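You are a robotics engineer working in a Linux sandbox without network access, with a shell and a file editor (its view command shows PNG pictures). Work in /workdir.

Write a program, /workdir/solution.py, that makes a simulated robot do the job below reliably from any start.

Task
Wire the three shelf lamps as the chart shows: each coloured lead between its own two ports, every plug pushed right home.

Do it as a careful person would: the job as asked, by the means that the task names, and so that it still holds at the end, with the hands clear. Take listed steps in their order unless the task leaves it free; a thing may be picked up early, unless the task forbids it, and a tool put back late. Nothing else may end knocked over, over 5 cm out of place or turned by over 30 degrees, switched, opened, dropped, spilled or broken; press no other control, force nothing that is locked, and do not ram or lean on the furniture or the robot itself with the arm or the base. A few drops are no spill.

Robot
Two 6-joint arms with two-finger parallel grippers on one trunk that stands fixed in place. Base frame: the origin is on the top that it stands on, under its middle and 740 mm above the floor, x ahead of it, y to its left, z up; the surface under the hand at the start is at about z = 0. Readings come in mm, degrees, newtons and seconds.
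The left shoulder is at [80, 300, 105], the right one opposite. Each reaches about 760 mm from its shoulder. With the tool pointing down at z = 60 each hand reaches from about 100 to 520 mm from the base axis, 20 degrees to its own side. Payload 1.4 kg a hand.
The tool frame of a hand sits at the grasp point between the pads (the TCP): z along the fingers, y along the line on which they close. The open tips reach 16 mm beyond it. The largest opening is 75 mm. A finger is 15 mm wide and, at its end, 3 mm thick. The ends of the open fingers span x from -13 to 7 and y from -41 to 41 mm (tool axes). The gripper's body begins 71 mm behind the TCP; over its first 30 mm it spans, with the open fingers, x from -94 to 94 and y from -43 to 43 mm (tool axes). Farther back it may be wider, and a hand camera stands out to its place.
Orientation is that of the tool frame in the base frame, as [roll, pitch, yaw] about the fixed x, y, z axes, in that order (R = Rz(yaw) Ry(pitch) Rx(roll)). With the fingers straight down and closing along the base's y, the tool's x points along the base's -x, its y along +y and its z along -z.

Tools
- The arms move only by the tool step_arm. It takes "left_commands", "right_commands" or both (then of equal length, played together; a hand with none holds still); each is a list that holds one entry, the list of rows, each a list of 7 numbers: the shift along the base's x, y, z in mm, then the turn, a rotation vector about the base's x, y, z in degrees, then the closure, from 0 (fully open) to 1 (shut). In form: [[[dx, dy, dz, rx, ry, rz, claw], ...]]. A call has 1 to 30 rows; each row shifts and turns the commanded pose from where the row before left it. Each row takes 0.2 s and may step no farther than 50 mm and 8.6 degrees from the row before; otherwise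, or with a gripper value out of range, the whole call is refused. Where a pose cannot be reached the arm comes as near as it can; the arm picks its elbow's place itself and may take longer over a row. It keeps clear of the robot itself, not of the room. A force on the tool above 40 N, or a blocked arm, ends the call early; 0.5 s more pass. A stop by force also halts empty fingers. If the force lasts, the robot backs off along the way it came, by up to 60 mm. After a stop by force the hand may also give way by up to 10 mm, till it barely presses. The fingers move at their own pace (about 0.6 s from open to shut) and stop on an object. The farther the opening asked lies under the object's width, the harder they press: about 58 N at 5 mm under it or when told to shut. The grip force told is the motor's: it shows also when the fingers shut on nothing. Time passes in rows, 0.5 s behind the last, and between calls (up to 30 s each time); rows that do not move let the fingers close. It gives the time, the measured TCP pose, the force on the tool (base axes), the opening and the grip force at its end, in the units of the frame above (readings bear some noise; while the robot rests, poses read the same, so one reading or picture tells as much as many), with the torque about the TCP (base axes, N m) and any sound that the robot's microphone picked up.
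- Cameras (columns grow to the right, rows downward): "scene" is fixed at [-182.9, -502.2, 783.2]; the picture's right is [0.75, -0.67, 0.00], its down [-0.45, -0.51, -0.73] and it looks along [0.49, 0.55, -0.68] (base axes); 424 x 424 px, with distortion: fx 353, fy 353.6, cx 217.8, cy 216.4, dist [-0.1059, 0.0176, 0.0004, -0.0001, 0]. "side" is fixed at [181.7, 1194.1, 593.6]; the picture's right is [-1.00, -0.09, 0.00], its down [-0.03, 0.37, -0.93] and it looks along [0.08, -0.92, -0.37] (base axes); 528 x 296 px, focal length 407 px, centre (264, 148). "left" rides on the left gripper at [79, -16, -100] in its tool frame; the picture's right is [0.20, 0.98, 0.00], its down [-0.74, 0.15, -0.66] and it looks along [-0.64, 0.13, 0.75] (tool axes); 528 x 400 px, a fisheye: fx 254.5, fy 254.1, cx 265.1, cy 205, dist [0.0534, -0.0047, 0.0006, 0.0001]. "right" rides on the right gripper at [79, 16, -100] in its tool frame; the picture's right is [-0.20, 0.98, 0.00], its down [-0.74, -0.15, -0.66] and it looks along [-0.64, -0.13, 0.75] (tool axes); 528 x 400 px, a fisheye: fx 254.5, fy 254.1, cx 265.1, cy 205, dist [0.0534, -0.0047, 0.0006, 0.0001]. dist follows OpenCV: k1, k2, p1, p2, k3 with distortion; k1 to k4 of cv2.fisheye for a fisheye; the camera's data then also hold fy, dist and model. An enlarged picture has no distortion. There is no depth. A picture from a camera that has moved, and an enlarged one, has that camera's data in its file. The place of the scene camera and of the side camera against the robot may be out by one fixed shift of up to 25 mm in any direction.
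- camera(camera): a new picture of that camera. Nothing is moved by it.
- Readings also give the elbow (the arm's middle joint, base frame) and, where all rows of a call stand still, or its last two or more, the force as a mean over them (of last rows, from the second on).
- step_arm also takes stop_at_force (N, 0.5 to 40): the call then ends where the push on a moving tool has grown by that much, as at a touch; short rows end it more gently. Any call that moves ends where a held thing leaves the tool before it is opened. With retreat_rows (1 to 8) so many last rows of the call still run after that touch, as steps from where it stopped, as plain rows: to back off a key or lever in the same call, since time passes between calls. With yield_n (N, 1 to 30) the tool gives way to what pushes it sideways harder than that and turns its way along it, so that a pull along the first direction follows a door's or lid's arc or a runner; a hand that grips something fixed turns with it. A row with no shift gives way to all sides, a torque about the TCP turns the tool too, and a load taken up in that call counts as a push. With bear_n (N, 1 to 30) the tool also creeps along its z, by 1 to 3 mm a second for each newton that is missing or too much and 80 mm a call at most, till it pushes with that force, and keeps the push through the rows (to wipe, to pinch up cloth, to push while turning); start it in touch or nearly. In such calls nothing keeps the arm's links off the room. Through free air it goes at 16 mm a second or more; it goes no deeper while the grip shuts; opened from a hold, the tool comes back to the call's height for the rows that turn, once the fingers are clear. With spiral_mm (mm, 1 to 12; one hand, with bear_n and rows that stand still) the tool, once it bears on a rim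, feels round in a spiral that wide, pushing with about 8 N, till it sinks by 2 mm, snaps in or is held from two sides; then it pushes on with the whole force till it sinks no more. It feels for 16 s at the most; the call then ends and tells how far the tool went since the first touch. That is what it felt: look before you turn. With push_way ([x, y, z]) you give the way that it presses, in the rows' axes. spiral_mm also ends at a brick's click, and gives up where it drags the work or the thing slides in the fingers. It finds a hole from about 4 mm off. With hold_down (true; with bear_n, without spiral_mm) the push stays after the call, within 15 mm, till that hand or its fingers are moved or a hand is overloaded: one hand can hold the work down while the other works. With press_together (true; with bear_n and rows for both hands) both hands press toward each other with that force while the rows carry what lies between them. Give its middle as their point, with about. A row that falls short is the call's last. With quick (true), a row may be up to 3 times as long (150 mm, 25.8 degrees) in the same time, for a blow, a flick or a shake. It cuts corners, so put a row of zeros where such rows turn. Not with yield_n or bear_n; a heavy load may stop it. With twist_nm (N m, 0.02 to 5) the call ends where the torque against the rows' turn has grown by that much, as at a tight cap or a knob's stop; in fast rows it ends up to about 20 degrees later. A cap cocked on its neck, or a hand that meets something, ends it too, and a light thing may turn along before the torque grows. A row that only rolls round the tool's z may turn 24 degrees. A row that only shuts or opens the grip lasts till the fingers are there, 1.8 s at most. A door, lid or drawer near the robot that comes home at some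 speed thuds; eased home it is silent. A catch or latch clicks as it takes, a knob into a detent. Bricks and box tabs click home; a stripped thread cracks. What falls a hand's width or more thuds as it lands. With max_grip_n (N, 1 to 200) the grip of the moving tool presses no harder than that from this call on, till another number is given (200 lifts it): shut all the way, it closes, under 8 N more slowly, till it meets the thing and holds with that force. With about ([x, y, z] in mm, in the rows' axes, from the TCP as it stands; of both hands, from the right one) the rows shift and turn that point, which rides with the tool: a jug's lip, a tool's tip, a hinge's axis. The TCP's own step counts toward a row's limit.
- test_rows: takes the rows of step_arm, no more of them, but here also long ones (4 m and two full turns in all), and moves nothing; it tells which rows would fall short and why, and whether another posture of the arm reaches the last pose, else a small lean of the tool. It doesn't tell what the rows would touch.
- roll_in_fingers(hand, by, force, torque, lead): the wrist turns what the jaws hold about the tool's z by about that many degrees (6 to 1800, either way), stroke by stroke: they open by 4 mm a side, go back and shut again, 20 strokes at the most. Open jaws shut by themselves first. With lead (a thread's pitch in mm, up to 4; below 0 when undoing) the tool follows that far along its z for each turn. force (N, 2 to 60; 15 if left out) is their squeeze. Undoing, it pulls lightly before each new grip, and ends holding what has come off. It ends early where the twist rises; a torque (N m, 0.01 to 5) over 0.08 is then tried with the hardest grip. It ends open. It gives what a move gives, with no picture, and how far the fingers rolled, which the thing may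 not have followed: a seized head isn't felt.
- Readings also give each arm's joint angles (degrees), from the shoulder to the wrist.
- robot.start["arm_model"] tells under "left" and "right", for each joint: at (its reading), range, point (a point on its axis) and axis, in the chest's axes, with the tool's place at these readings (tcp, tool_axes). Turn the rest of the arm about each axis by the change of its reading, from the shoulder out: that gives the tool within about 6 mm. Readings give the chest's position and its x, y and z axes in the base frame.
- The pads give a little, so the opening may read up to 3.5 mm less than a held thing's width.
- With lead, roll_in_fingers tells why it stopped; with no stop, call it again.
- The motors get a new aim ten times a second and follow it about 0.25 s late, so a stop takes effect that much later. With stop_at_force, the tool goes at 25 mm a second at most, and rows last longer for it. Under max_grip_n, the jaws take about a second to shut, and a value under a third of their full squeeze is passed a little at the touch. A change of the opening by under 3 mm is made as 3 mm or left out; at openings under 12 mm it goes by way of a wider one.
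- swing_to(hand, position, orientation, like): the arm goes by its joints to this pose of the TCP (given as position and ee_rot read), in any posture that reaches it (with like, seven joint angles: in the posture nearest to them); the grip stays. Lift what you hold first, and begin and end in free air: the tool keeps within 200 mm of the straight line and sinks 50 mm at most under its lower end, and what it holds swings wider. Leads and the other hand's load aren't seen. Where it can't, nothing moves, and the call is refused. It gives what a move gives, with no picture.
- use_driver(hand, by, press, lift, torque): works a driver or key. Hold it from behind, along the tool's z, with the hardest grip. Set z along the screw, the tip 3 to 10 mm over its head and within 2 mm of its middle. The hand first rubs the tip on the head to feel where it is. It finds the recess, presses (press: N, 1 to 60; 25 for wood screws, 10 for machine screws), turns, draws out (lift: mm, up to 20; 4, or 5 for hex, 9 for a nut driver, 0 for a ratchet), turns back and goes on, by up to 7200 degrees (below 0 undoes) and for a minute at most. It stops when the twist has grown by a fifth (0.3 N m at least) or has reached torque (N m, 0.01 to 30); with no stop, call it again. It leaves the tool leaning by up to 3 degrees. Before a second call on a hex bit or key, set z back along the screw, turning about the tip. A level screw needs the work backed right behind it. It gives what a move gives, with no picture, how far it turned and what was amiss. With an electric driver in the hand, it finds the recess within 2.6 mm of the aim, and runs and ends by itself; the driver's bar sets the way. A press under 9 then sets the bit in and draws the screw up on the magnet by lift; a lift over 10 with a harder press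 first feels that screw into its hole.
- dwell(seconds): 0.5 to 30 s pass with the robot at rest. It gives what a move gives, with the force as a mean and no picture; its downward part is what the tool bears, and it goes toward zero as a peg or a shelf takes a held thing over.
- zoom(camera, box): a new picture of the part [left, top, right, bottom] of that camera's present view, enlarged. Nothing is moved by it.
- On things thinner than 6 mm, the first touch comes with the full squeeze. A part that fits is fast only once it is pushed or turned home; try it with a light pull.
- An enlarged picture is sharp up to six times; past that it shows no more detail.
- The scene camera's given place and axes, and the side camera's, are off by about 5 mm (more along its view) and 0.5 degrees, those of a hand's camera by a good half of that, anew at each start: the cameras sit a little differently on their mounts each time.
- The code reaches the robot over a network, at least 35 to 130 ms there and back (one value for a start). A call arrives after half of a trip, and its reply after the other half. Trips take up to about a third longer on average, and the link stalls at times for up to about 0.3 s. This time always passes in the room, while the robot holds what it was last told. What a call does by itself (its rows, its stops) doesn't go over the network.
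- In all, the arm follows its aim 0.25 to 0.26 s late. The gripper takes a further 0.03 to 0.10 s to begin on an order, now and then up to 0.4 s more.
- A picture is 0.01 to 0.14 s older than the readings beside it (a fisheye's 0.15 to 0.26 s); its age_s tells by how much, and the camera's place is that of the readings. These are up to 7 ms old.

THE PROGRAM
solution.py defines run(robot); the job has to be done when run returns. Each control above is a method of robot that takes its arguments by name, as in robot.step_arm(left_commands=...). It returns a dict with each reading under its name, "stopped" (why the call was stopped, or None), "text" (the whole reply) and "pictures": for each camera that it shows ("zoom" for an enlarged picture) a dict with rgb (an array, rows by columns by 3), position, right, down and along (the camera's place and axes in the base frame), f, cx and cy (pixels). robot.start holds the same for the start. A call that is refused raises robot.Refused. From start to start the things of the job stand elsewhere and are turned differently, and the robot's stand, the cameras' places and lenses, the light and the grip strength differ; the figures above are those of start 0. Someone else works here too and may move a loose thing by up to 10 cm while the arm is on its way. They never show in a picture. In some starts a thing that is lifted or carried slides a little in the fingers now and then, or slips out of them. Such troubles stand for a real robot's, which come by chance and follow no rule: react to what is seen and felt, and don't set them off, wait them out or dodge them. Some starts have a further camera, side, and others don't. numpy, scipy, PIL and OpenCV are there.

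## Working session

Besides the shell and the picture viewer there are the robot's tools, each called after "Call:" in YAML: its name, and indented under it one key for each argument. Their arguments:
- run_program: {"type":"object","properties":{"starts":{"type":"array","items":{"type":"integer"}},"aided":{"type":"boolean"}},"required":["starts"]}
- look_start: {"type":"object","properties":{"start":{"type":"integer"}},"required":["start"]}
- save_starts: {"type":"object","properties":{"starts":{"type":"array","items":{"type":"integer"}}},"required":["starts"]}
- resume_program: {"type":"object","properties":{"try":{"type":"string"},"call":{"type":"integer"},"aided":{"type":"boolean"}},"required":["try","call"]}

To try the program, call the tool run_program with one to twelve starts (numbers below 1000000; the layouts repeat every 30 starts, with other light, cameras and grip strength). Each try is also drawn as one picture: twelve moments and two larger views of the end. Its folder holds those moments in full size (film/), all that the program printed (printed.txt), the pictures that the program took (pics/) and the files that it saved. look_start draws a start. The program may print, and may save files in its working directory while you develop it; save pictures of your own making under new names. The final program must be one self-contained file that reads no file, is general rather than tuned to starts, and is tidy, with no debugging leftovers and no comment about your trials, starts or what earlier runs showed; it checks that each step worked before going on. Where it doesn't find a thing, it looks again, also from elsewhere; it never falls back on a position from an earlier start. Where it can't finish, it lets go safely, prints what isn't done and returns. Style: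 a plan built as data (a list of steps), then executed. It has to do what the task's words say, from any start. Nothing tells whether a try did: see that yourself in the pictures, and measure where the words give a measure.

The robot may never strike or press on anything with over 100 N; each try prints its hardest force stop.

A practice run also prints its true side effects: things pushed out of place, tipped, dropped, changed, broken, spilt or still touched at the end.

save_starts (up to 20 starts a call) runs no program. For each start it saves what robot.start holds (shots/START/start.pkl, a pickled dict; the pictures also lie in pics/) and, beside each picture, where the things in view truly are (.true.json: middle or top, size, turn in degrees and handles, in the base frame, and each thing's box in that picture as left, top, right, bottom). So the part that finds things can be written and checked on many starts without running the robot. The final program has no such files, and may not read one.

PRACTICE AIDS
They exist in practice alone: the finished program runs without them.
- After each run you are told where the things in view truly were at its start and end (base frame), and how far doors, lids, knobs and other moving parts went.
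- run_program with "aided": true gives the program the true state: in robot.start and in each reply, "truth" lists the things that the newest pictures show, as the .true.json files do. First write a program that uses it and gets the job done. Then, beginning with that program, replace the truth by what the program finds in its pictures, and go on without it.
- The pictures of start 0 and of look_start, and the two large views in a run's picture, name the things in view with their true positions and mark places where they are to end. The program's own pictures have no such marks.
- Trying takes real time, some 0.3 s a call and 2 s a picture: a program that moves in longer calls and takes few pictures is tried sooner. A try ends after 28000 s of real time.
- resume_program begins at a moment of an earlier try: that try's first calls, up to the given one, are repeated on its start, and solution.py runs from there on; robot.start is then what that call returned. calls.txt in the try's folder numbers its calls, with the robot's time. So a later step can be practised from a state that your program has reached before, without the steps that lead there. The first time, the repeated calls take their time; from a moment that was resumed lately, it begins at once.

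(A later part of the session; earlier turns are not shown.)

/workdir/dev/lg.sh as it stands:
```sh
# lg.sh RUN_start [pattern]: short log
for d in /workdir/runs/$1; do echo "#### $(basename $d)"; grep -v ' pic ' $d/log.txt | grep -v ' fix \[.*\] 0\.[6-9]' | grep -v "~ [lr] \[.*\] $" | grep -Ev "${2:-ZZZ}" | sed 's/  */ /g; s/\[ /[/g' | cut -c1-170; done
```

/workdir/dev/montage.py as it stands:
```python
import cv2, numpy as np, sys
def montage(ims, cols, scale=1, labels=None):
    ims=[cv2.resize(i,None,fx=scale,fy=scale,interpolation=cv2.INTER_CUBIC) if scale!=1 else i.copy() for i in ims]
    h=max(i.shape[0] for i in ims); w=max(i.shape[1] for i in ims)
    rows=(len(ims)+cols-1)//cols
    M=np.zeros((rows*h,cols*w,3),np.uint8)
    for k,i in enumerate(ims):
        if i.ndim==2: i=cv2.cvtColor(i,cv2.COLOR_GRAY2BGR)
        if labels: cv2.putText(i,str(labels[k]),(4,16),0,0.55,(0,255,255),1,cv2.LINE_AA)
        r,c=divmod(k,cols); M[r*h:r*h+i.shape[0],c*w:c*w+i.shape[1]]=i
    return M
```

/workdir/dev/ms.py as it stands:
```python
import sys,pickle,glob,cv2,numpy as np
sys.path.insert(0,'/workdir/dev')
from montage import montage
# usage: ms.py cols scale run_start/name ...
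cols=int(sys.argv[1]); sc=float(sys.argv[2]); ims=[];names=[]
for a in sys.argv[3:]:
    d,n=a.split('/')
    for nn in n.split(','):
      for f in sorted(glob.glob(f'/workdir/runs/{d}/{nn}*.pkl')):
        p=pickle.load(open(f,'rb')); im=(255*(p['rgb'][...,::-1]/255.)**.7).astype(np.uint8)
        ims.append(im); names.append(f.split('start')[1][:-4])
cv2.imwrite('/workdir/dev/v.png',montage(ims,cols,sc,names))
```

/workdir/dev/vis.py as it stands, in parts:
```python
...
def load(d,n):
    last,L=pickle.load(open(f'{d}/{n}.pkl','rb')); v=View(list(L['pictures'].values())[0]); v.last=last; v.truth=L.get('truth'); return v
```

Call:
run_program:
  starts: [0,7]
  aided: true

```text
start 0: the program ran to its end; ended at 735 s after 414 calls; force stops 0; side effects: none; picture: runs/017_start0/film.png
truly, at the start (base frame, mm): red lead middle [256.0, 151.0, 3.0]; red barrel plug middle [349.0, 230.0, 7.0], turned -71.0 degrees; red barrel plug middle [378.0, 145.0, 7.0], turned -71.0 degrees; blue lead middle [191.0, 348.0, 3.0]; blue barrel plug middle [313.0, 355.0, 7.0], turned -109.0 degrees; blue barrel plug middle [284.0, 269.0, 7.0], turned -109.0 degrees; yellow lead middle [240.0, -303.0, 3.0]; yellow barrel plug middle [362.0, -291.0, 7.0], turned -106.0 degrees; yellow barrel plug middle [337.0, -378.0, 7.0], turned -106.0 degrees; black lead middle [187.0, 9.0, 4.0]; black barrel plug middle [309.0, -5.0, 7.0], turned -116.0 degrees; black barrel plug middle [267.0, -83.0, 7.0], turned -118.0 degrees; orange lead middle [273.0, -13.0, 3.0]; orange barrel plug middle [389.0, 28.0, 7.0], turned -93.0 degrees; orange barrel plug middle [385.0, -62.0, 7.0], turned -93.0 degrees; wiring chart middle [633.0, -34.0, 178.0], turned -92.0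 degrees
truly, at the end (base frame, mm): red lead middle [351.0, 367.0, 23.0]; red barrel plug middle [427.0, 360.0, 34.0], turned -90.0 degrees; red barrel plug middle [427.0, 267.0, 34.0], turned -91.0 degrees; blue lead middle [321.0, 125.0, 16.0]; blue barrel plug middle [427.0, 223.0, 34.0], turned -90.0 degrees; blue barrel plug middle [427.0, 25.0, 34.0], turned -90.0 degrees; yellow lead middle [355.0, -94.0, 21.0]; yellow barrel plug middle [425.0, -199.0, 34.0], turned -92.0 degrees; yellow barrel plug middle [427.0, -15.0, 34.0], turned -89.0 degrees; black lead middle [325.0, 27.0, 28.0]; black barrel plug middle [427.0, -55.0, 34.0], turned 116.0 degrees; black barrel plug middle [427.0, 125.0, 34.0], turned -89.0 degrees; orange lead middle [383.0, -199.0, 28.0]; orange barrel plug middle [427.0, -314.0, 34.0], turned -92.0 degrees; orange barrel plug middle [425.0, -95.0, 33.0], turned -91.0 degrees
384 !!  the black plug has slid too far in the fingers
515 !!  the fingers did not shut on the black plug alone
552 !!  the black plug has slid too far in the fingers
seated 10

start 7: the program ran to its end; ended at 981 s after 547 calls; force stops 1, the hardest at 40 N; side effects: none; picture: runs/017_start7/film.png
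truly, at the start (base frame, mm): red lead middle [267.0, 184.0, 3.0]; red barrel plug middle [389.0, 196.0, 7.0], turned -106.0 degrees; red barrel plug middle [365.0, 110.0, 7.0], turned -106.0 degrees; blue lead middle [259.0, 377.0, 3.0]; blue barrel plug middle [379.0, 357.0, 7.0], turned -121.0 degrees; blue barrel plug middle [333.0, 280.0, 7.0], turned -121.0 degrees; yellow lead middle [201.0, -150.0, 3.0]; yellow barrel plug middle [322.0, -129.0, 7.0], turned -102.0 degrees; yellow barrel plug middle [303.0, -217.0, 7.0], turned -102.0 degrees; black lead middle [161.0, -36.0, 3.0]; black barrel plug middle [272.0, 16.0, 7.0], turned -86.0 degrees; black barrel plug middle [278.0, -73.0, 7.0], turned -86.0 degrees; orange lead middle [259.0, -29.0, 5.0]; orange barrel plug middle [371.0, 13.0, 7.0], turned -91.0 degrees; orange barrel plug middle [370.0, -77.0, 7.0], turned -91.0 degrees; wiring chart middle [634.0, 37.0, 178.0], turned -93.0 degrees
truly, at the end (base frame, mm): red lead middle [366.0, 251.0, 28.0]; red barrel plug middle [427.0, 267.0, 34.0], turned -90.0 degrees; red barrel plug middle [427.0, 360.0, 34.0], turned -89.0 degrees; blue lead middle [368.0, 131.0, 23.0]; blue barrel plug middle [426.0, 222.0, 34.0], turned -86.0 degrees; blue barrel plug middle [427.0, 26.0, 34.0], turned -92.0 degrees; yellow lead middle [367.0, -71.0, 24.0]; yellow barrel plug middle [427.0, -200.0, 34.0], turned -91.0 degrees; yellow barrel plug middle [426.0, -16.0, 34.0], turned -86.0 degrees; black lead middle [319.0, 34.0, 17.0]; black barrel plug middle [427.0, 125.0, 34.0], turned -89.0 degrees; black barrel plug middle [427.0, -55.0, 34.0], turned -90.0 degrees; orange lead middle [391.0, -63.0, 28.0]; orange barrel plug middle [325.0, -174.0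, 10.0], turned 175.0 degrees; orange barrel plug middle [425.0, -94.0, 33.0], turned -93.0 degrees
498 !!  the black plug has slid too far in the fingers
869 !!  the black plug could not be taken
924 !!  the left arm did not get there: stopped in row 16 (left hand): the force on the tool passed its limit at 40 N (the readings are from after the stop); the commanded pose is now the measured one
seated 10
```

```bash
cd /workdir; sh dev/lg.sh '017*' 'seen| line | push '
```

```text
#### 017_start0
 0 c0 left board [-443.1 -26.8] 0.94
 7 c2 left mount [-2. 1.8 -5. -0.3 0.2 0.2] 0.8
 20 c10 left errors [-1.6 4.3 0.1 -0.1 0.1 -0.2 -1.3 -1.2 0.8 0.6 0.4 -0.1 0.4 0.8 -1.4 0. -0.2 -0.1]
 22 c11 right board [-433.9 -31.5] 0.79
 28 c13 right mount [-2. -0.8 8.2 0.3 -0.1 -0.4] 0.9
 41 c21 right errors [-4.8 8.5 0. 0.4 0.4 -0.5 0.7 0.7 -3. 1.1 0.4 -0.6 0.1 0.3 -0.8 0.1 -0. -0.2]
 46 c24 chart [(('red', 'red', 'blue', 'black', 'blue', 'yellow', 'black', 'orange', 'yellow', 'orange'), 80)]
 46 c24 == red dimmer in pout:2.5 diin:2.2 diut:7.2 brmp:9.5 spin:9.9 sp 1:3.9 sp 2:9.4 sp 3:2.2 whmp:3.4 grmp:6.2
 52 c28 top [0.2 0.2 -0. 0. 0. 0. ] 0.99 0
 52 c28 grasp ('left', (35.0, False, True)) Pinch(along=16, gap=28.0, tips=2.5) 0.0
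 56 c31 hover [-0.6 0.4 -0. -0. 0. 0.1] 0.87
 70 c37 down [0.6 0.1 -1.1] plug [1.5 0.7 -0.7 0. 0.4 -0.1] 0.98
 71 c38 shut 11.2
 78 c43 hold [0.5 0.3 -0.1 -0. -0.7 0.1] 1.0
 87 c46 touch [-2.8 1.5 1. ]
 90 c47 ~ l [-21. 243. 46.3] F [2.4, -0.8, -4.1] ['heard: snap', 'stopped in row 6 (left hand): the arm was blocked; the commanded pose is now the measured one']
 90 c47 eased [2.8 1.3 0.8] True
 93 c51 == red power out pout:0.1 diut:6.1 brmp:4.3 spin:8.7 sp 1:3.9 sp 2:8.2 sp 3:2.2 whmp:3.4 grmp:6.2
 96 c54 top [-0.1 0.1 -0. 0. 0. -0.2] 0.84 165
 96 c54 grasp ('left', (20, False, False)) Pinch(along=7, gap=20, tips=2.5) 4.5
 99 c57 hover [-0.5 -0.1 -0. -0. 0. 0.3] 0.87
 112 c63 down [1.6 0.3 -1.5] plug [-0.4 1.1 -0.3 -0. -0.1 -0.4] 0.74
 114 c64 shut 11.6
 114 c64 lay [-110. 185.] 0.0
 122 c70 top [-0.2 0.2 0. -0. 0. 0.1] 0.84 128
 122 c70 grasp ('left', (35.0, False, True)) Pinch(along=13, gap=28.0, tips=2.5) 1.0
 126 c73 hover [-0. -0.7 -0. -0. 0. 0.2] 0.84
 136 c78 down [-0.1 -0.2 -0.2] plug [2.1 1.6 -0.5 -0. 0.7 1.1] 0.83
 137 c79 shut 11.6
 148 c85 hold [1. 0.3 0. -0. -2. 0.1] 1.0
 155 c87 touch [-3. -0.6 1. ]
 157 c88 ~ l [-19.7 334. 46.9] F [1.2, -1.1, -4.1] ['heard: snap', 'stopped in row 6 (left hand): the arm was blocked; the commanded pose is now the measured one']
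 157 c88 eased [2.6 -0.8 0.4] True
 160 c92 == orange splitter 3 diut:3.1 brmp:4.3 spin:7.6 sp 1:3.9 sp 2:8.2 sp 3:2.2 whmp:3.4 grmp:6.2
 166 c96 top [-0.2 0.2 -0. -0. 0. 0.1] 1.0 0
 166 c96 grasp ('right', (35.0, False, True)) Pinch(along=16, gap=28.0, tips=2.5) 0.0
 169 c99 hover [-2.5 -1.7 0. 0. 0. -1.5] 0.65
 182 c105 down [-0.5 1. -0.3] plug [0.4 -1.2 -0.6 -0. 0.2 0.6] 0.89
 184 c106 shut 11.2
 190 c111 hold [0.4 0.3 -0.3 0. 0.3 1.4] 0.95
 205 c116 touch [-3.9 -1.2 0.3]
 207 c117 ~ r [-22.3 -120.8 46.3] F [0.1, -0.9, -2.4] ['heard: snap', 'stopped in row 6 (right hand): the arm was blocked; the commanded pose is now the measured one']
 207 c117 eased [1.4 -1.1 -0.2] True
 210 c121 == yellow white lamp diut:3.1 brmp:3.1 spin:7.6 sp 1:2.7 sp 2:3.0 whmp:2.1 grmp:4.4
 213 c124 top [-0.8 1. -0. 0. -0. 1.3] 1.0 0
 213 c124 grasp ('right', (35.0, False, True)) Pinch(along=16, gap=28.0, tips=2.5) 0.0
 216 c127 hover [-2.4 -0.5 -0. 0. 0. -0.6] 0.99
 230 c133 down [-0. -0.8 1.1] plug [2.6 -0.5 -1.5 -0. -0.5 0.2] 0.86
 231 c134 shut 11.2
 238 c139 hold [0.1 0.1 0.8 -0. -0.9 1.4] 1.0
 245 c141 touch [-1.8 -1.6 0.2]
 247 c142 ~ r [-20.6 -226. 48.4] F [1.5, 0.4, -3.2] ['heard: snap', 'stopped in row 6 (right hand): the arm was blocked; the commanded pose is now the measured one']
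 247 c142 eased [4. -1.6 0.3] True
 250 c146 == orange green lamp diut:3.1 brmp:3.1 spin:7.6 sp 1:0.7 sp 2:3.0 grmp:-0.6
 254 c149 top [0. -0. 0. 0. 0. 0.] 0.97 9
 254 c149 grasp ('right', (35.0, False, True)) Pinch(along=16, gap=28.0, tips=2.5) 0.0
 258 c152 hover [-0.6 -0.2 0. -0. -0. 0.7] 0.53
 268 c157 down [1.9 -1.5 -0.2] plug [-1.2 0.2 0.3 0. -1. 1.1] 0.7
 270 c158 shut 11.6
 281 c164 hold [0.1 -0.2 -0.3 -0. 1.5 -0.6] 0.91
 293 c168 touch [-3.6 1.4 0.9]
 295 c169 ~ r [-18.6 -338.2 45.9] F [1.9, -0.1, -3.9] ['heard: snap', 'stopped in row 6 (right hand): the arm was blocked; the commanded pose is now the measured one']
 295 c169 eased [0.7 1.9 0.3] True
 298 c173 == yellow splitter 1 diut:1.9 brmp:1.9 spin:2.4 sp 1:0.7 sp 2:1.8
 301 c176 top [-0.8 0.4 -0. 0. -0. 1.1] 0.99 0
 301 c176 grasp ('right', (35.0, False, True)) Pinch(along=16, gap=28.0, tips=2.5) 0.0
 305 c179 hover [0.3 -0.3 -0. -0. -0. -0.6] 1.0
 315 c184 down [1.1 0. 0.8] plug [1.9 -0.6 -0.8 -0. -0.1 0.2] 0.93
 317 c185 shut 11.6
 329 c191 hold [0.8 -0.3 0.4 -0. -1.7 0.3] 1.0
 338 c194 touch [-3. -0.4 1.2]
 340 c195 ~ r [-18.4 -41.7 48.2] F [0.7, 1.1, 0.1] ['heard: snap', 'stopped in row 6 (right hand): the arm was blocked; the commanded pose is now the measured one']
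 340 c195 eased [5.4 -2.3 0.5] True
 344 c199 == black splitter 2 diut:1.9 brmp:1.9 spin:2.4 sp 2:1.8
 350 c204 top [-0.2 0.1 -0. -0. -0. -0.5] 0.81 763
 350 c204 grasp ('right', (35.0, False, True)) Pinch(along=16, gap=28.0, tips=5.3) 7.1
 355 c206 fix [2.1 1.4 0.2 0.6 -0.3 0.5] 0.53 0
 355 c207 hover [2. 0.1 -0. -0. 0. 1.4] 0.7
 368 c213 down [1.3 -1.9 1.2] plug [-7.1 1.7 1.7 -0. 0.4 9.8] 0.61
 370 c214 shut 11.6
 370 c214 draw out 19.0
 384 c221 hold [3.8 -2.3 -1.1 -0. 2.4 -5.5] 0.74
 384 c221 !! the black plug has slid too far in the fingers
 391 c225 == blue dimmer out diut:1.9 brmp:2.8 spin:2.4 sp 2:4.4
 396 c229 top [-0.2 -0.3 -0. -0. -0. -0.3] 1.0 0
 396 c229 grasp ('left', (35.0, False, True)) Pinch(along=16, gap=28.0, tips=2.5) 0.0
 399 c232 hover [-1.5 -0.6 -0. -0. 0. 0.5] 1.0
 413 c238 down [1.6 1.2 1. ] plug [-0.4 -0.9 -0.7 -0. 1. 0.1] 0.98
 414 c239 shut 11.2
 425 c245 hold [0.3 0.1 -0.3 0. 0.1 0.6] 1.0
 431 c247 touch [-4.6 2.1 0.3]
 433 c248 ~ l [-20.7 199.7 47.4] F [1.4, -0.4, -3.0] ['heard: snap', 'stopped in row 6 (left hand): the arm was blocked; the commanded pose is now the measured one']
 433 c248 eased [0.8 1.9 -0. ] True
 436 c252 == blue splitter in brmp:2.8 spin:0.0 sp 2:4.4
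 442 c257 top [-0.2 0. -0. 0. -0. 0.1] 1.0 0
 442 c257 grasp ('left', (35.0, False, True)) Pinch(along=16, gap=28.0, tips=2.5) 0.0
 446 c260 hover [-1. 0.3 -0. -0. 0. 0.5] 0.98
 453 c264 down [2. 2. 0.1] plug [1. 1.1 -1. -0. 0.5 0.5] 0.98
 455 c265 shut 11.6
 462 c270 hold [-0.6 0.1 0.1 0. 0.2 0.9] 1.0
 482 c277 touch [-4.7 1.1 1.1]
 484 c278 ~ l [-15.7 2. 48.8] F [-27.0, 4.8, -2.7] ['heard: snap']
 486 c279 eased [-0.1 0.1 -0.1] True
 489 c283 == black brass lamp brmp:2.8 sp 2:4.4
 495 c287 top [0.1 0.3 -0. 0. -0. 0.2] 0.98 0
 495 c287 grasp ('right', (35.0, False, True)) Pinch(along=16, gap=28.0, tips=2.5) 0.0
 500 c290 hover [0.5 -0.1 0. -0. 0. 0. ] 0.75
 514 c296 down [1.4 20.2 0.8] plug [-0.6 2.4 0. -0. 1.2 12. ] 0.19
 515 c297 shut 0.0
 515 c297 !! the fingers did not shut on the black plug alone
 518 c299 == black splitter 2 brmp:4.8 sp 2:4.4
 521 c302 top [-0.1 0.1 -0. -0. -0. 0.1] 0.93 0
 521 c302 grasp ('right', (35.0, False, True)) Pinch(along=16, gap=28.0, tips=2.5) 0.0
 526 c305 hover [0.9 -0.4 0. 0. -0. 0.4] 0.84
 539 c311 down [-6. -14.3 -0.3] plug [0.3 -0.1 0.6 -0. -1.3 -2.6] 0.14
 541 c312 shut 11.6
 552 c318 hold [0.5 -0.3 0.4 0. 0.1 0.1] 0.92
 552 c318 !! the black plug has slid too far in the fingers
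 560 c322 == black brass lamp brmp:10.0 sp 2:12.0
 562 c325 top [-0.7 1.8 0. -0. 0. 3.4] 0.94 412
 562 c325 grasp ('left', (35.0, False, True)) Pinch(along=16, gap=28.0, tips=5.3) 6.1
 571 c329 hover [0. 0.1 -0. 0. 0. 0.3] 0.77
 584 c335 down [0.6 -0.4 1.7] plug [-0.7 -0.6 -0.5 0. 0.7 0.1] 0.8
 586 c336 shut 11.4
 586 c336 draw out 3.0
 594 c342 hold [-0. 0.3 -0.4 -0. 0.7 0.2] 0.9
 604 c345 touch [-2.3 1.8 -0.1]
 606 c346 ~ l [-14.3 101.8 53.1] F [-29.0, 5.3, -0.9] ['heard: snap']
 608 c347 eased [1.4 -0.5 -0.4] True
 611 c351 == black splitter 2 sp 2:2.7
 640 c367 top [-0.1 -0.6 -0. -0. -0. -1.6] 0.77 475
 640 c367 grasp ('right', (28.0, False, True)) Pinch(along=19, gap=28.0, tips=5.3) 7.0
 643 c369 drag [-98.9 -78.7] 119.68848432254053 [-54. 44.5 0. ]
 662 c376 shut 5.3
 677 c386 top [-0.3 0. -0. -0. -0. -0.1] 0.93 0
 677 c386 grasp ('left', (35.0, False, True)) Pinch(along=16, gap=28.0, tips=2.5) 0.0
 685 c390 hover [-0.3 -3.9 -0. 0. 0. -16.4] 0.84
 699 c396 down [-0.1 -0.3 -0.4] plug [3.7 -1.8 0.1 -0. 0.1 -4.7] 0.66
 701 c397 shut 11.2
 710 c402 hold [0.5 0.2 -0.3 0. 0.3 0.6] 0.95
 724 c407 touch [-3.6 2.4 -0.5]
 726 c408 ~ l [-19.3 -76.7 46. ] F [-27.4, 7.4, -2.0] ['heard: snap']
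 728 c409 eased [-1. -0.1 -0.6] True
#### 017_start7
 0 c0 left board [-435.8 -20.4] 0.93
 6 c2 left mount [-1. 2.8 2.2 -0.2 -0.1 0.4] 0.8625
 19 c10 left errors [-0.5 0.1 0.4 -0.1 0.3 -0.4 0.7 -1.8 -1.4 0.9 0.6 -0.1 1.1 -0.4 -1. 0.2 -0.2 0.1]
 21 c11 right board [-433.1 -27. ] 0.72
 27 c13 right mount [-0.9 0.7 6.1 -0. -0. -0. ] 0.8875
 40 c21 right errors [-3.6 -7.4 -0.6 -0.2 0.1 -0.3 -0.1 -3.6 1.9 1.3 0.3 -0.9 0.5 0.4 -0.8 0.3 0. 0.1]
 44 c24 chart [(('red', 'red', 'blue', 'black', 'blue', 'yellow', 'black', 'orange', 'yellow', 'orange'), 85)]
 44 c24 == orange splitter 3 pout:7.2 diin:2.9 diut:9.0 brmp:10.8 spin:9.6 sp 1:7.3 sp 2:10.8 sp 3:2.8 whmp:3.2 grmp:3.4
 48 c27 top [0.5 0.5 -0. -0. 0. 0.9] 1.0 0
 48 c27 grasp ('right', (35.0, False, True)) Pinch(along=16, gap=28.0, tips=2.5) 0.0
 52 c30 hover [-1.4 -1.5 -0. 0. 0. -1. ] 0.63
 61 c35 down [-0.2 -1.1 -0.5] plug [1.8 0.2 -1.3 0. -0. 0.6] 0.75
 63 c36 shut 11.4
 69 c41 hold [0.1 -0.4 0.3 -0. -0. 0. ] 0.95
 83 c46 touch [-2.6 -1.3 0.7]
 85 c47 ~ r [-16.7 -122. 48.3] F [-26.5, -3.4, -2.7] ['heard: snap']
 87 c48 eased [1.9 1.1 -0.4] True
 90 c52 == orange green lamp pout:7.2 diin:2.9 diut:9.0 brmp:8.8 spin:9.6 sp 1:6.1 sp 2:4.6 whmp:2.0 grmp:1.1
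 93 c55 top [-2.3 -0.1 0. -0. 0. 1.5] 0.88 39
 93 c55 grasp ('right', (35.0, False, True)) Pinch(along=16, gap=28.0, tips=2.5) 0.0
 97 c58 hover [0.1 0.6 0. -0. 0. 1.7] 0.58
 103 c62 down [-0.3 -1. 0. ] plug [0.1 1.3 0. -0. 0.5 1.3] 0.84
 105 c63 shut 11.4
 113 c68 hold [-0.9 -0.1 0.1 -0. 1.5 -1. ] 0.9
 122 c71 touch [-5.3 0.5 0.5]
 124 c72 ~ r [-23. -339.1 45.8] F [2.6, 1.1, -2.7] ['heard: snap', 'stopped in row 6 (right hand): the arm was blocked; the commanded pose is now the measured one']
 124 c72 eased [-0.8 1.3 0.7] True
 127 c76 == yellow white lamp pout:7.2 diin:2.9 diut:7.8 brmp:7.4 spin:4.4 sp 1:2.1 sp 2:3.4 whmp:2.0
 130 c79 top [0.3 0.3 -0. 0. 0. 0.5] 1.0 149
 130 c79 grasp ('right', (35.0, False, True)) Pinch(along=16, gap=28.0, tips=2.5) 0.0
 133 c82 hover [0. -0.5 0. -0. -0. -0.2] 1.0
 142 c87 down [2.5 -2.2 -0.1] plug [-2.1 0.3 0.9 0. 0.7 -0.6] 0.93
 144 c88 shut 11.4
 144 c88 draw out 8.0
 152 c94 hold [2.3 -0.1 -0.7 -0. -0.5 0.3] 0.76
 163 c98 touch [-3. -1.5 0.6]
 165 c99 ~ r [-17.7 -225.4 45.1] F [1.2, 2.4, -3.0] ['heard: snap', 'stopped in row 6 (right hand): the arm was blocked; the commanded pose is now the measured one']
 165 c99 eased [2.1 -0.7 -0.4] True
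 168 c103 == yellow splitter 1 pout:7.2 diin:2.9 diut:7.8 brmp:7.4 spin:4.4 sp 1:0.1 sp 2:3.4
 179 c112 top [-0.2 -0.1 -0. 0. -0. -0.4] 0.84 352
 179 c112 grasp ('right', (35.0, False, True)) Pinch(along=19, gap=28.0, tips=5.3) 6.9
 182 c115 hover [-1.2 -0.5 -0. 0. 0. -0.8] 0.97
 195 c121 down [1.4 0.6 1.5] plug [3.1 -0.6 -1.9 0. -0.4 -0.1] 0.91
 196 c122 shut 11.4
 196 c122 draw out 27.0
 201 c124 ~ r [-60.7 -70.3 47.1] F [-0.5, -2.8, 1.0] ['heard: pop']
 209 c129 hold [-3.7 -1.2 1.7 -0. 1.2 -3.6] 0.81
 229 c136 touch [-4.4 -3.8 2.5]
 231 c137 ~ r [-18. -45.8 54. ] F [-29.2, -9.7, -1.8] ['heard: snap']
 233 c138 eased [-1.9 -0.6 1.9] True
 236 c142 == red dimmer in pout:7.2 diin:2.9 diut:7.8 brmp:7.4 spin:4.4 sp 2:3.4
 242 c146 top [0.1 -0. -0. 0. 0. -0.4] 0.98 0
 242 c146 grasp ('left', (35.0, False, True)) Pinch(along=16, gap=28.0, tips=2.5) 0.0
 245 c149 hover [-2.1 0.5 -0. -0. 0. 1.1] 0.96
 255 c154 down [0.7 1.5 0.7] plug [-0.3 0.9 -0.5 -0. 0.6 0.5] 0.95
 256 c155 shut 11.4
 263 c160 hold [1.1 0.5 -0.1 -0. -0.5 1. ] 1.0
 274 c164 touch [-4.2 0.6 0.9]
 277 c165 ~ l [-21.1 242.1 48.4] F [2.3, -1.7, -3.9] ['heard: snap', 'stopped in row 6 (left hand): the arm was blocked; the commanded pose is now the measured one']
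 277 c165 eased [1.8 0.3 1.3] True
 280 c169 == blue dimmer out pout:5.2 diut:2.6 brmp:7.6 spin:3.2 sp 2:3.4
 282 c172 top [-0.3 -0.2 -0. -0. -0. -0.3] 0.99 0
 282 c172 grasp ('left', (35.0, False, True)) Pinch(along=16, gap=28.0, tips=2.5) 0.0
 286 c175 hover [-0.8 -0.4 -0. -0. 0. 0.4] 1.0
 292 c179 down [2.4 0.4 0.4] plug [0.5 -0. -0.7 0. 0.3 -0.3] 0.86
 294 c180 shut 11.4
 301 c185 hold [-1.2 0.2 0.3 -0. 0.2 0.5] 1.0
 310 c188 touch [-4.4 2.3 0.9]
 312 c189 ~ l [-19.2 199.7 46.7] F [1.6, 0.0, -3.5] ['heard: snap', 'stopped in row 6 (left hand): the arm was blocked; the commanded pose is now the measured one']
 312 c189 eased [0.6 1.8 0.2] True
 315 c193 == red power out pout:0.0 brmp:7.6 spin:1.0 sp 2:3.4
 318 c196 top [0. 0.2 -0. 0. -0. 0.1] 1.0 0
 318 c196 grasp ('left', (35.0, False, True)) Pinch(along=16, gap=28.0, tips=2.5) 0.0
 321 c199 hover [-1.7 -0.1 -0. 0. 0. -0. ] 0.99
 334 c205 down [1.3 0.3 0.4] plug [-0.3 0.3 -0.6 -0. 1.1 0.2] 0.98
 336 c206 shut 11.4
 347 c212 hold [1.6 0.5 -0.3 -0. -1.3 0.5] 1.0
 353 c214 touch [-3.6 -1. 0.6]
 355 c215 ~ l [-20.9 333.9 47. ] F [1.4, 0.2, -2.9] ['heard: snap', 'stopped in row 6 (left hand): the arm was blocked; the commanded pose is now the measured one']
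 355 c215 eased [1.8 -1. -0.1] True
 358 c219 == blue splitter in brmp:2.4 spin:-0.3 sp 2:2.2
 361 c222 top [-0.4 0.3 -0. 0. -0. 0.5] 1.0 272
 361 c222 grasp ('left', (35.0, False, True)) Pinch(along=16, gap=28.0, tips=2.5) 0.0
 365 c225 hover [-1. -0.1 -0. -0. 0. 0.3] 0.85
 378 c231 down [4. 0.2 1.6] plug [2.3 1.2 -1.3 -0. 0.4 -0.2] 0.89
 379 c232 shut 11.8
 379 c232 draw out 7.0
 391 c239 hold [-0.8 0.1 0.6 -0. 0.1 -0.5] 1.0
 400 c242 touch [-3. 1.8 -0.6]
 402 c243 ~ l [-13.5 3. 49. ] F [-26.8, 6.3, -1.8] ['heard: snap']
 404 c244 eased [0.3 -1. -1. ] True
 407 c248 == black splitter 2 brmp:2.4 sp 2:2.2
 413 c252 top [0.2 -0.2 0. 0. 0. -0.7] 0.96 0
 413 c252 grasp ('right', (35.0, False, True)) Pinch(along=16, gap=28.0, tips=2.5) 0.0
 417 c255 hover [0. -0.8 -0. -0. 0. -0.1] 0.79
 431 c261 down [3.5 1.5 -0.9] plug [5.9 -1.7 -1.1 -0. -0.9 0.4] 0.82
 432 c262 shut 11.4
 442 c268 hold [-1.2 -0.5 0.5 0. -0.1 -0.1] 0.55
 456 c273 touch [-3.1 -1.9 -0.3]
 460 c275 eased [-2.5 0.6 -1.1] False
 462 c276 ~ r [-14.2 -83.4 46.9] F [-30.6, -5.8, -2.3] ['heard: snap']
 465 c277 eased [1.4 1.1 -1.3] True
 467 c281 == black brass lamp brmp:-0.1
 470 c284 top [0.4 -0. 0. 0. 0. -1.1] 0.98 0
 470 c284 grasp ('left', (35.0, False, True)) Pinch(along=16, gap=28.0, tips=2.5) 0.0
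 479 c288 hover [-4.7 3.5 0. -0. -0. -0.1] 0.86
 489 c293 down [-0.5 -0.7 -0.3] plug [-1.7 1.1 0.6 -0. -0.1 -0. ] 0.95
 490 c294 shut 11.4
 498 c299 hold [0.7 -0.6 1.8 0. -4.1 -2.2] 0.86
 498 c299 !! the black plug has slid too far in the fingers
 505 c303 == black brass lamp brmp:10.0
 572 c339 drag [-113.9 65.8] -140.29222079969406 [-63.2 -30.1 0. ]
 592 c346 shut 5.7
 666 c385 drag [-168.3 37.5] 49.03708891612784 [-61.6 -33.3 0. ]
 684 c392 shut 11.8
 758 c433 drag [-213.5 -1.6] 70.1320880149688 [-50.2 -48.8 0. ]
 777 c440 shut 11.4
 848 c477 drag [-249.1 -50.6] 94.68078827972096 [-23.7 -65.9 0. ]
 864 c484 shut 1.5
 869 c487 !! the black plug could not be taken
 872 c489 == black brass lamp brmp:5.0
 876 c492 top [-0.3 -0. 0. 0. 0. -0.3] 0.99 0
 876 c492 grasp ('left', (20, True, False)) Pinch(along=16, gap=28.0, tips=2.5) 0.0
 881 c494 drag [-243.1 -121.4] 93.88348886890128 [-33.9 -61.2 -0. ]
 898 c501 shut 1.1
 907 c507 top [1.3 0. 0. 0. 0. -0.1] 0.99 0
 907 c507 grasp ('left', (20, True, False)) Pinch(along=16, gap=28.0, tips=2.5) 0.0
 912 c509 fix [-1.2 -0.4 -1. 0.4 0.4 0.4] 0.57 0
 912 c510 hover [-1.3 -0.2 0. 0. 0. -0.8] 0.88
 918 c514 down [2.3 -2.5 0.7] plug [1.2 0.3 1. -0. 0.5 0.2] 0.8
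 920 c515 shut 11.4
 920 c515 lay [-110. 40.] 29.999999999999996
 924 c516 ~ l [-123. 23.8 18.8] F [0.1, 0.1, 2.1] ['stopped in row 16 (left hand): the force on the tool passed its limit at 40 N (the readings are from after the stop); 
 924 c516 !! the left arm did not get there: stopped in row 16 (left hand): the force on the tool passed its limit at 40 N (the readings are from after the stop); the com
 927 c518 == black brass lamp brmp:10.7
 944 c525 top [-5.3 0.6 0. -0. 0. 2.8] 0.96 0
 944 c525 grasp ('left', (35.0, False, True)) Pinch(along=16, gap=28.0, tips=2.5) 0.0
 948 c528 hover [-2. 3. 0. -0. -0. -0.2] 0.82
 955 c532 down [-0.8 1.2 -0.3] plug [-2. 1. 0.5 -0. -0.1 0.4] 0.93
 956 c533 shut 11.4
 964 c538 hold [1.6 0.6 0.1 -0. -2.2 0.2] 0.95
 973 c541 touch [-2.5 1.8 -0. ]
 975 c542 ~ l [-18.2 101. 45.3] F [1.3, -0.1, -1.9] ['heard: snap', 'stopped in row 6 (left hand): the arm was blocked; the commanded pose is now the measured one']
 975 c542 eased [3.3 1.7 -0.6] True
```

```bash
cd /workdir; ls -l --time-style=full-iso runs/017_start0/{001m.pkl,log.txt,film.png} runs/017_start7/{001m.pkl,log.txt,film.png} runs/016_start*/film.png | awk '{print $7,$9}'; nproc; cd dev; python3 ms.py 4 0.6 017_start0/'*t'; ls ../runs/017_start0/*t.pkl | wc -l
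```

```text
00:00:00.000000000 runs/016_start1/film.png
00:00:00.000000000 runs/016_start11/film.png
00:00:00.000000000 runs/016_start21/film.png
00:00:00.000000000 runs/016_start25/film.png
00:00:00.000000000 runs/016_start6/film.png
00:00:00.000000000 runs/016_start7/film.png
02:51:17.437677065 runs/017_start0/001m.pkl
00:00:00.000000000 runs/017_start0/film.png
03:19:32.005600964 runs/017_start0/log.txt
02:51:13.987212461 runs/017_start7/001m.pkl
00:00:00.000000000 runs/017_start7/film.png
03:25:20.085585332 runs/017_start7/log.txt
2
15
```

View /workdir/runs/017_start7/film.png

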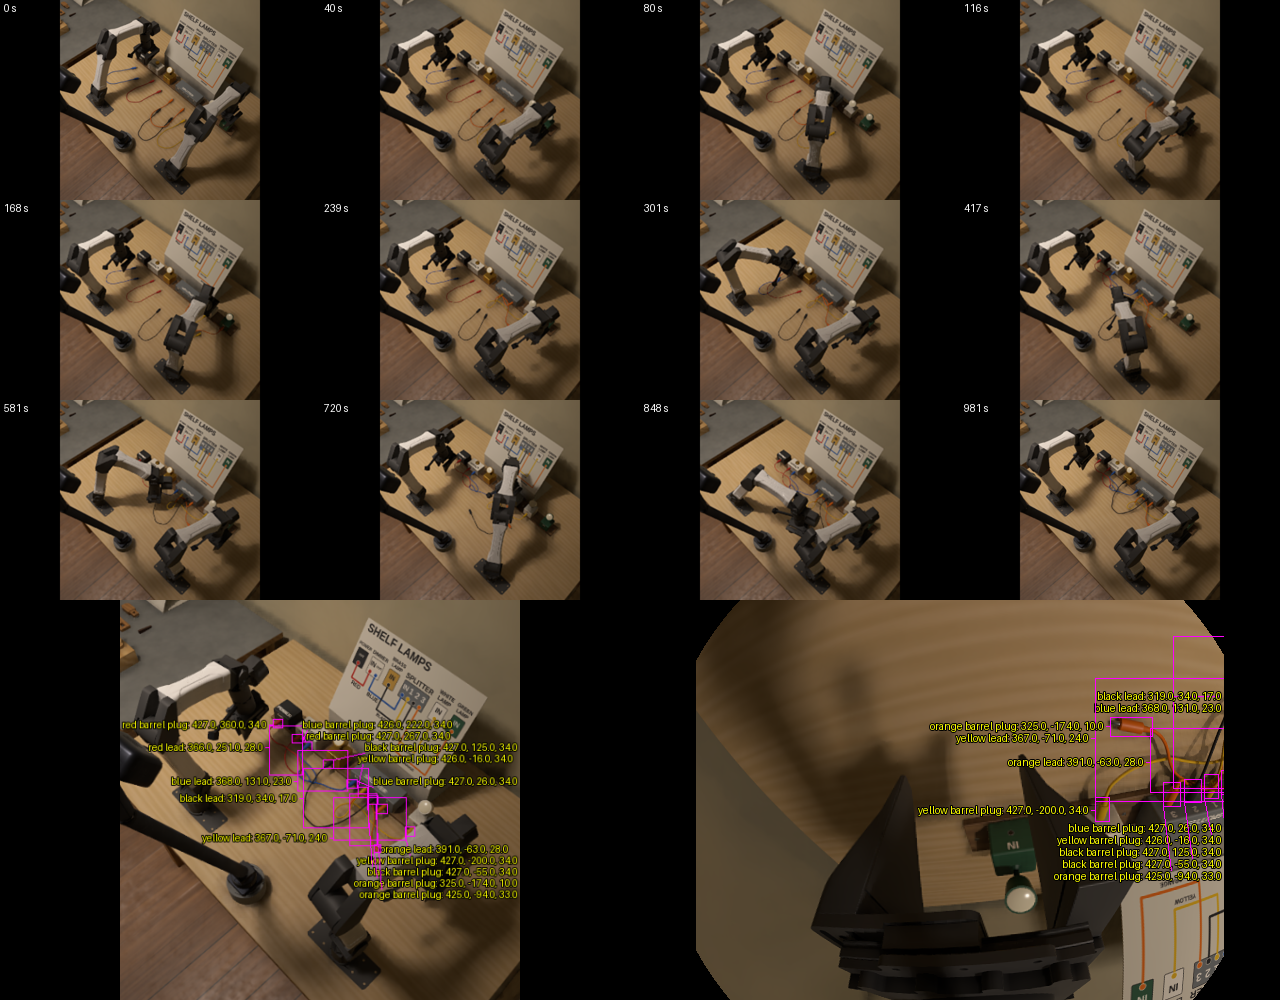

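```bash
cd /workdir; grep ' pic ' runs/017_start7/log.txt | awk '{printf "%s:%s ", $2,$4}' | cut -c1-1500; cd dev; python3 ms.py 3 0.8 017_start7/024,025,029,032,035,036,038,039,040
```

```text
c2:001m c4:002w c6:003w c8:004w c10:005w c13:006m c15:007w c17:008w c19:009w c21:010w c24:011z c26:012w c27:013t c29:014w c30:015v c35:016g c40:017w c41:018h c51:019w c52:020s c54:021w c55:022t c57:023w c58:024v c62:025g c67:026w c68:027h c75:028w c76:029s c78:030w c79:031t c81:032w c82:033v c87:034g c93:035w c94:036h c102:037w c103:038s c105:039w c107:040w c109:041w c111:042w c112:043t c114:044w c115:045v c121:046g c128:047w c129:048h c141:049w c142:050s c145:051w c146:052t c148:053w c149:054v c154:055g c159:056w c160:057h c168:058w c169:059s c171:060w c172:061t c174:062w c175:063v c179:064g c184:065w c185:066h c192:067w c193:068s c195:069w c196:070t c198:071w c199:072v c205:073g c211:074w c212:075h c218:076w c219:077s c221:078w c222:079t c224:080w c225:081v c231:082g c238:083w c239:084h c247:085w c248:086s c251:087w c252:088t c254:089w c255:090v c261:091g c267:092w c268:093h c280:094w c281:095s c283:096w c284:097t c287:098w c288:099v c293:100g c298:101w c299:102h c306:103w c309:104w c311:105w c314:106w c317:107w c319:108w c322:109w c325:110w c328:111w c331:112w c334:113w c336:114w c339:115w c341:116w c351:117w c353:118w c356:119w c359:120w c362:121w c365:122w c367:123w c370:124w c372:125w c375:126w c377:127w c380:128w c382:129w c385:130w c387:131w c397:132w c399:133w c401:134w c404:135w c407:136w c410:137w c413:138w c415:139w c418:140w c420:141w c423:142w c425:143w c428:144w c430:145w c433:146w c435:147w c446:148w c449:149w c452:150w c455:151w c458:152w c460:153w c463:154w 
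```

```bash
cd /workdir/dev; python3 ms.py 3 0.8 017_start7/030,031,039,040,042,043,047,049,051
```

```text
(no output)
```

View /workdir/dev/v.png

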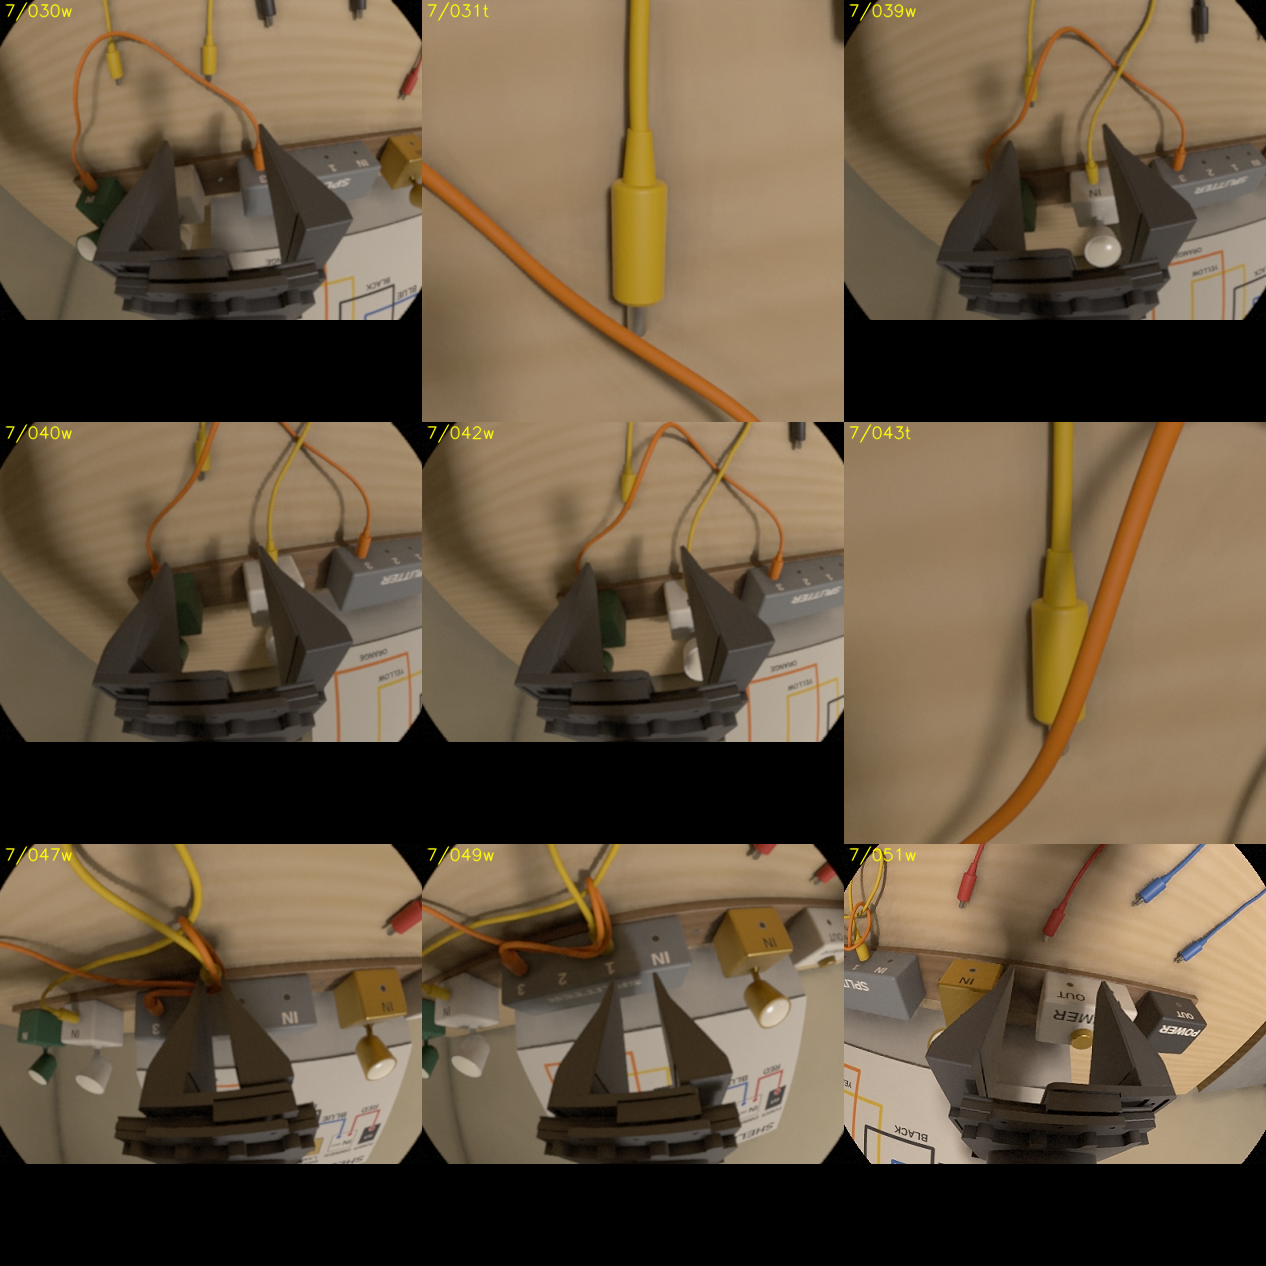

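```bash
cd /workdir/dev; cat > tr.py <<'E'
import sys,pickle,glob,numpy as np
# seated plugs' x over time
for d in sorted(glob.glob('/workdir/runs/'+sys.argv[1])):
    H={}
    for f in sorted(glob.glob(d+'/*.pkl')):
        t=pickle.load(open(f,'rb')).get('truth')
        if not t: continue
        t=t['things'] if isinstance(t,dict) else t
        for o in t:
            if 'plug' in o['name'] and o['centre'][0]>421 and 30<o['centre'][2]<38:
                k=(o['name'][:3],int(round(o['centre'][1]/20+.25))); v=o['centre'][0]
                if not H.get(k) or H[k][-1][1]!=v: H.setdefault(k,[]).append((f[-8:-4],v))
    print(d)
    for k,h in H.items(): print('  ',k,' '.join(f'{a}:{b:.0f}' for a,b in h[:14]))
E
python3 tr.py '017*'; grep '==' ../runs/017_start0/log.txt | cut -c1-40 | tr '\n' ';'; grep 's$' ../runs/017_start0/log.txt | grep pic | awk '{printf "%s:%s ",$2,$4}'
```

```text
/workdir/runs/017_start0
   ('red', 14) 019w:427
   ('red', 18) 033w:427
   ('ora', -4) 042w:427 079w:425
   ('yel', -10) 051w:427 077w:426 079w:425
   ('ora', -16) 060w:427
   ('yel', 0) 069w:427
   ('ora', -15) 077w:427
   ('blu', 11) 086w:427
   ('blu', 2) 096w:427
   ('bla', 6) 117w:427
   ('bla', -2) 137w:427
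/workdir/runs/017_start7
   ('ora', -4) 019w:427 047w:426 049w:425
   ('ora', -16) 028w:427
   ('yel', -10) 037w:427
   ('yel', -1) 049w:426
   ('red', 14) 058w:427
   ('blu', 11) 067w:427 083w:426
   ('red', 18) 076w:427
   ('blu', 2) 085w:427
   ('bla', -2) 094w:427
   ('bla', 6) 179w:427
   46 c24 == red dimmer in pout:2.5 diin;   93 c51 == red power out pout:0.1 diut;  160 c92 == orange splitter 3 diut:3.1 ;  210 c121 == yellow white lamp diut:3.1;  250 c146 == orange green lamp diut:3.1;  298 c173 == yellow splitter 1 diut:1.9;  344 c199 == black splitter 2 diut:1.9 ;  391 c225 == blue dimmer out diut:1.9 b;  436 c252 == blue splitter in brmp:2.8 ;  489 c283 == black brass lamp brmp:2.8 ;  518 c299 == black splitter 2 brmp:4.8 ;  560 c322 == black brass lamp brmp:10.0;  611 c351 == black splitter 2 sp 2:2.7;c51:020s c92:034s c121:043s c146:052s c173:061s c199:070s c252:087s c283:097s c351:118s c413:138s 
```

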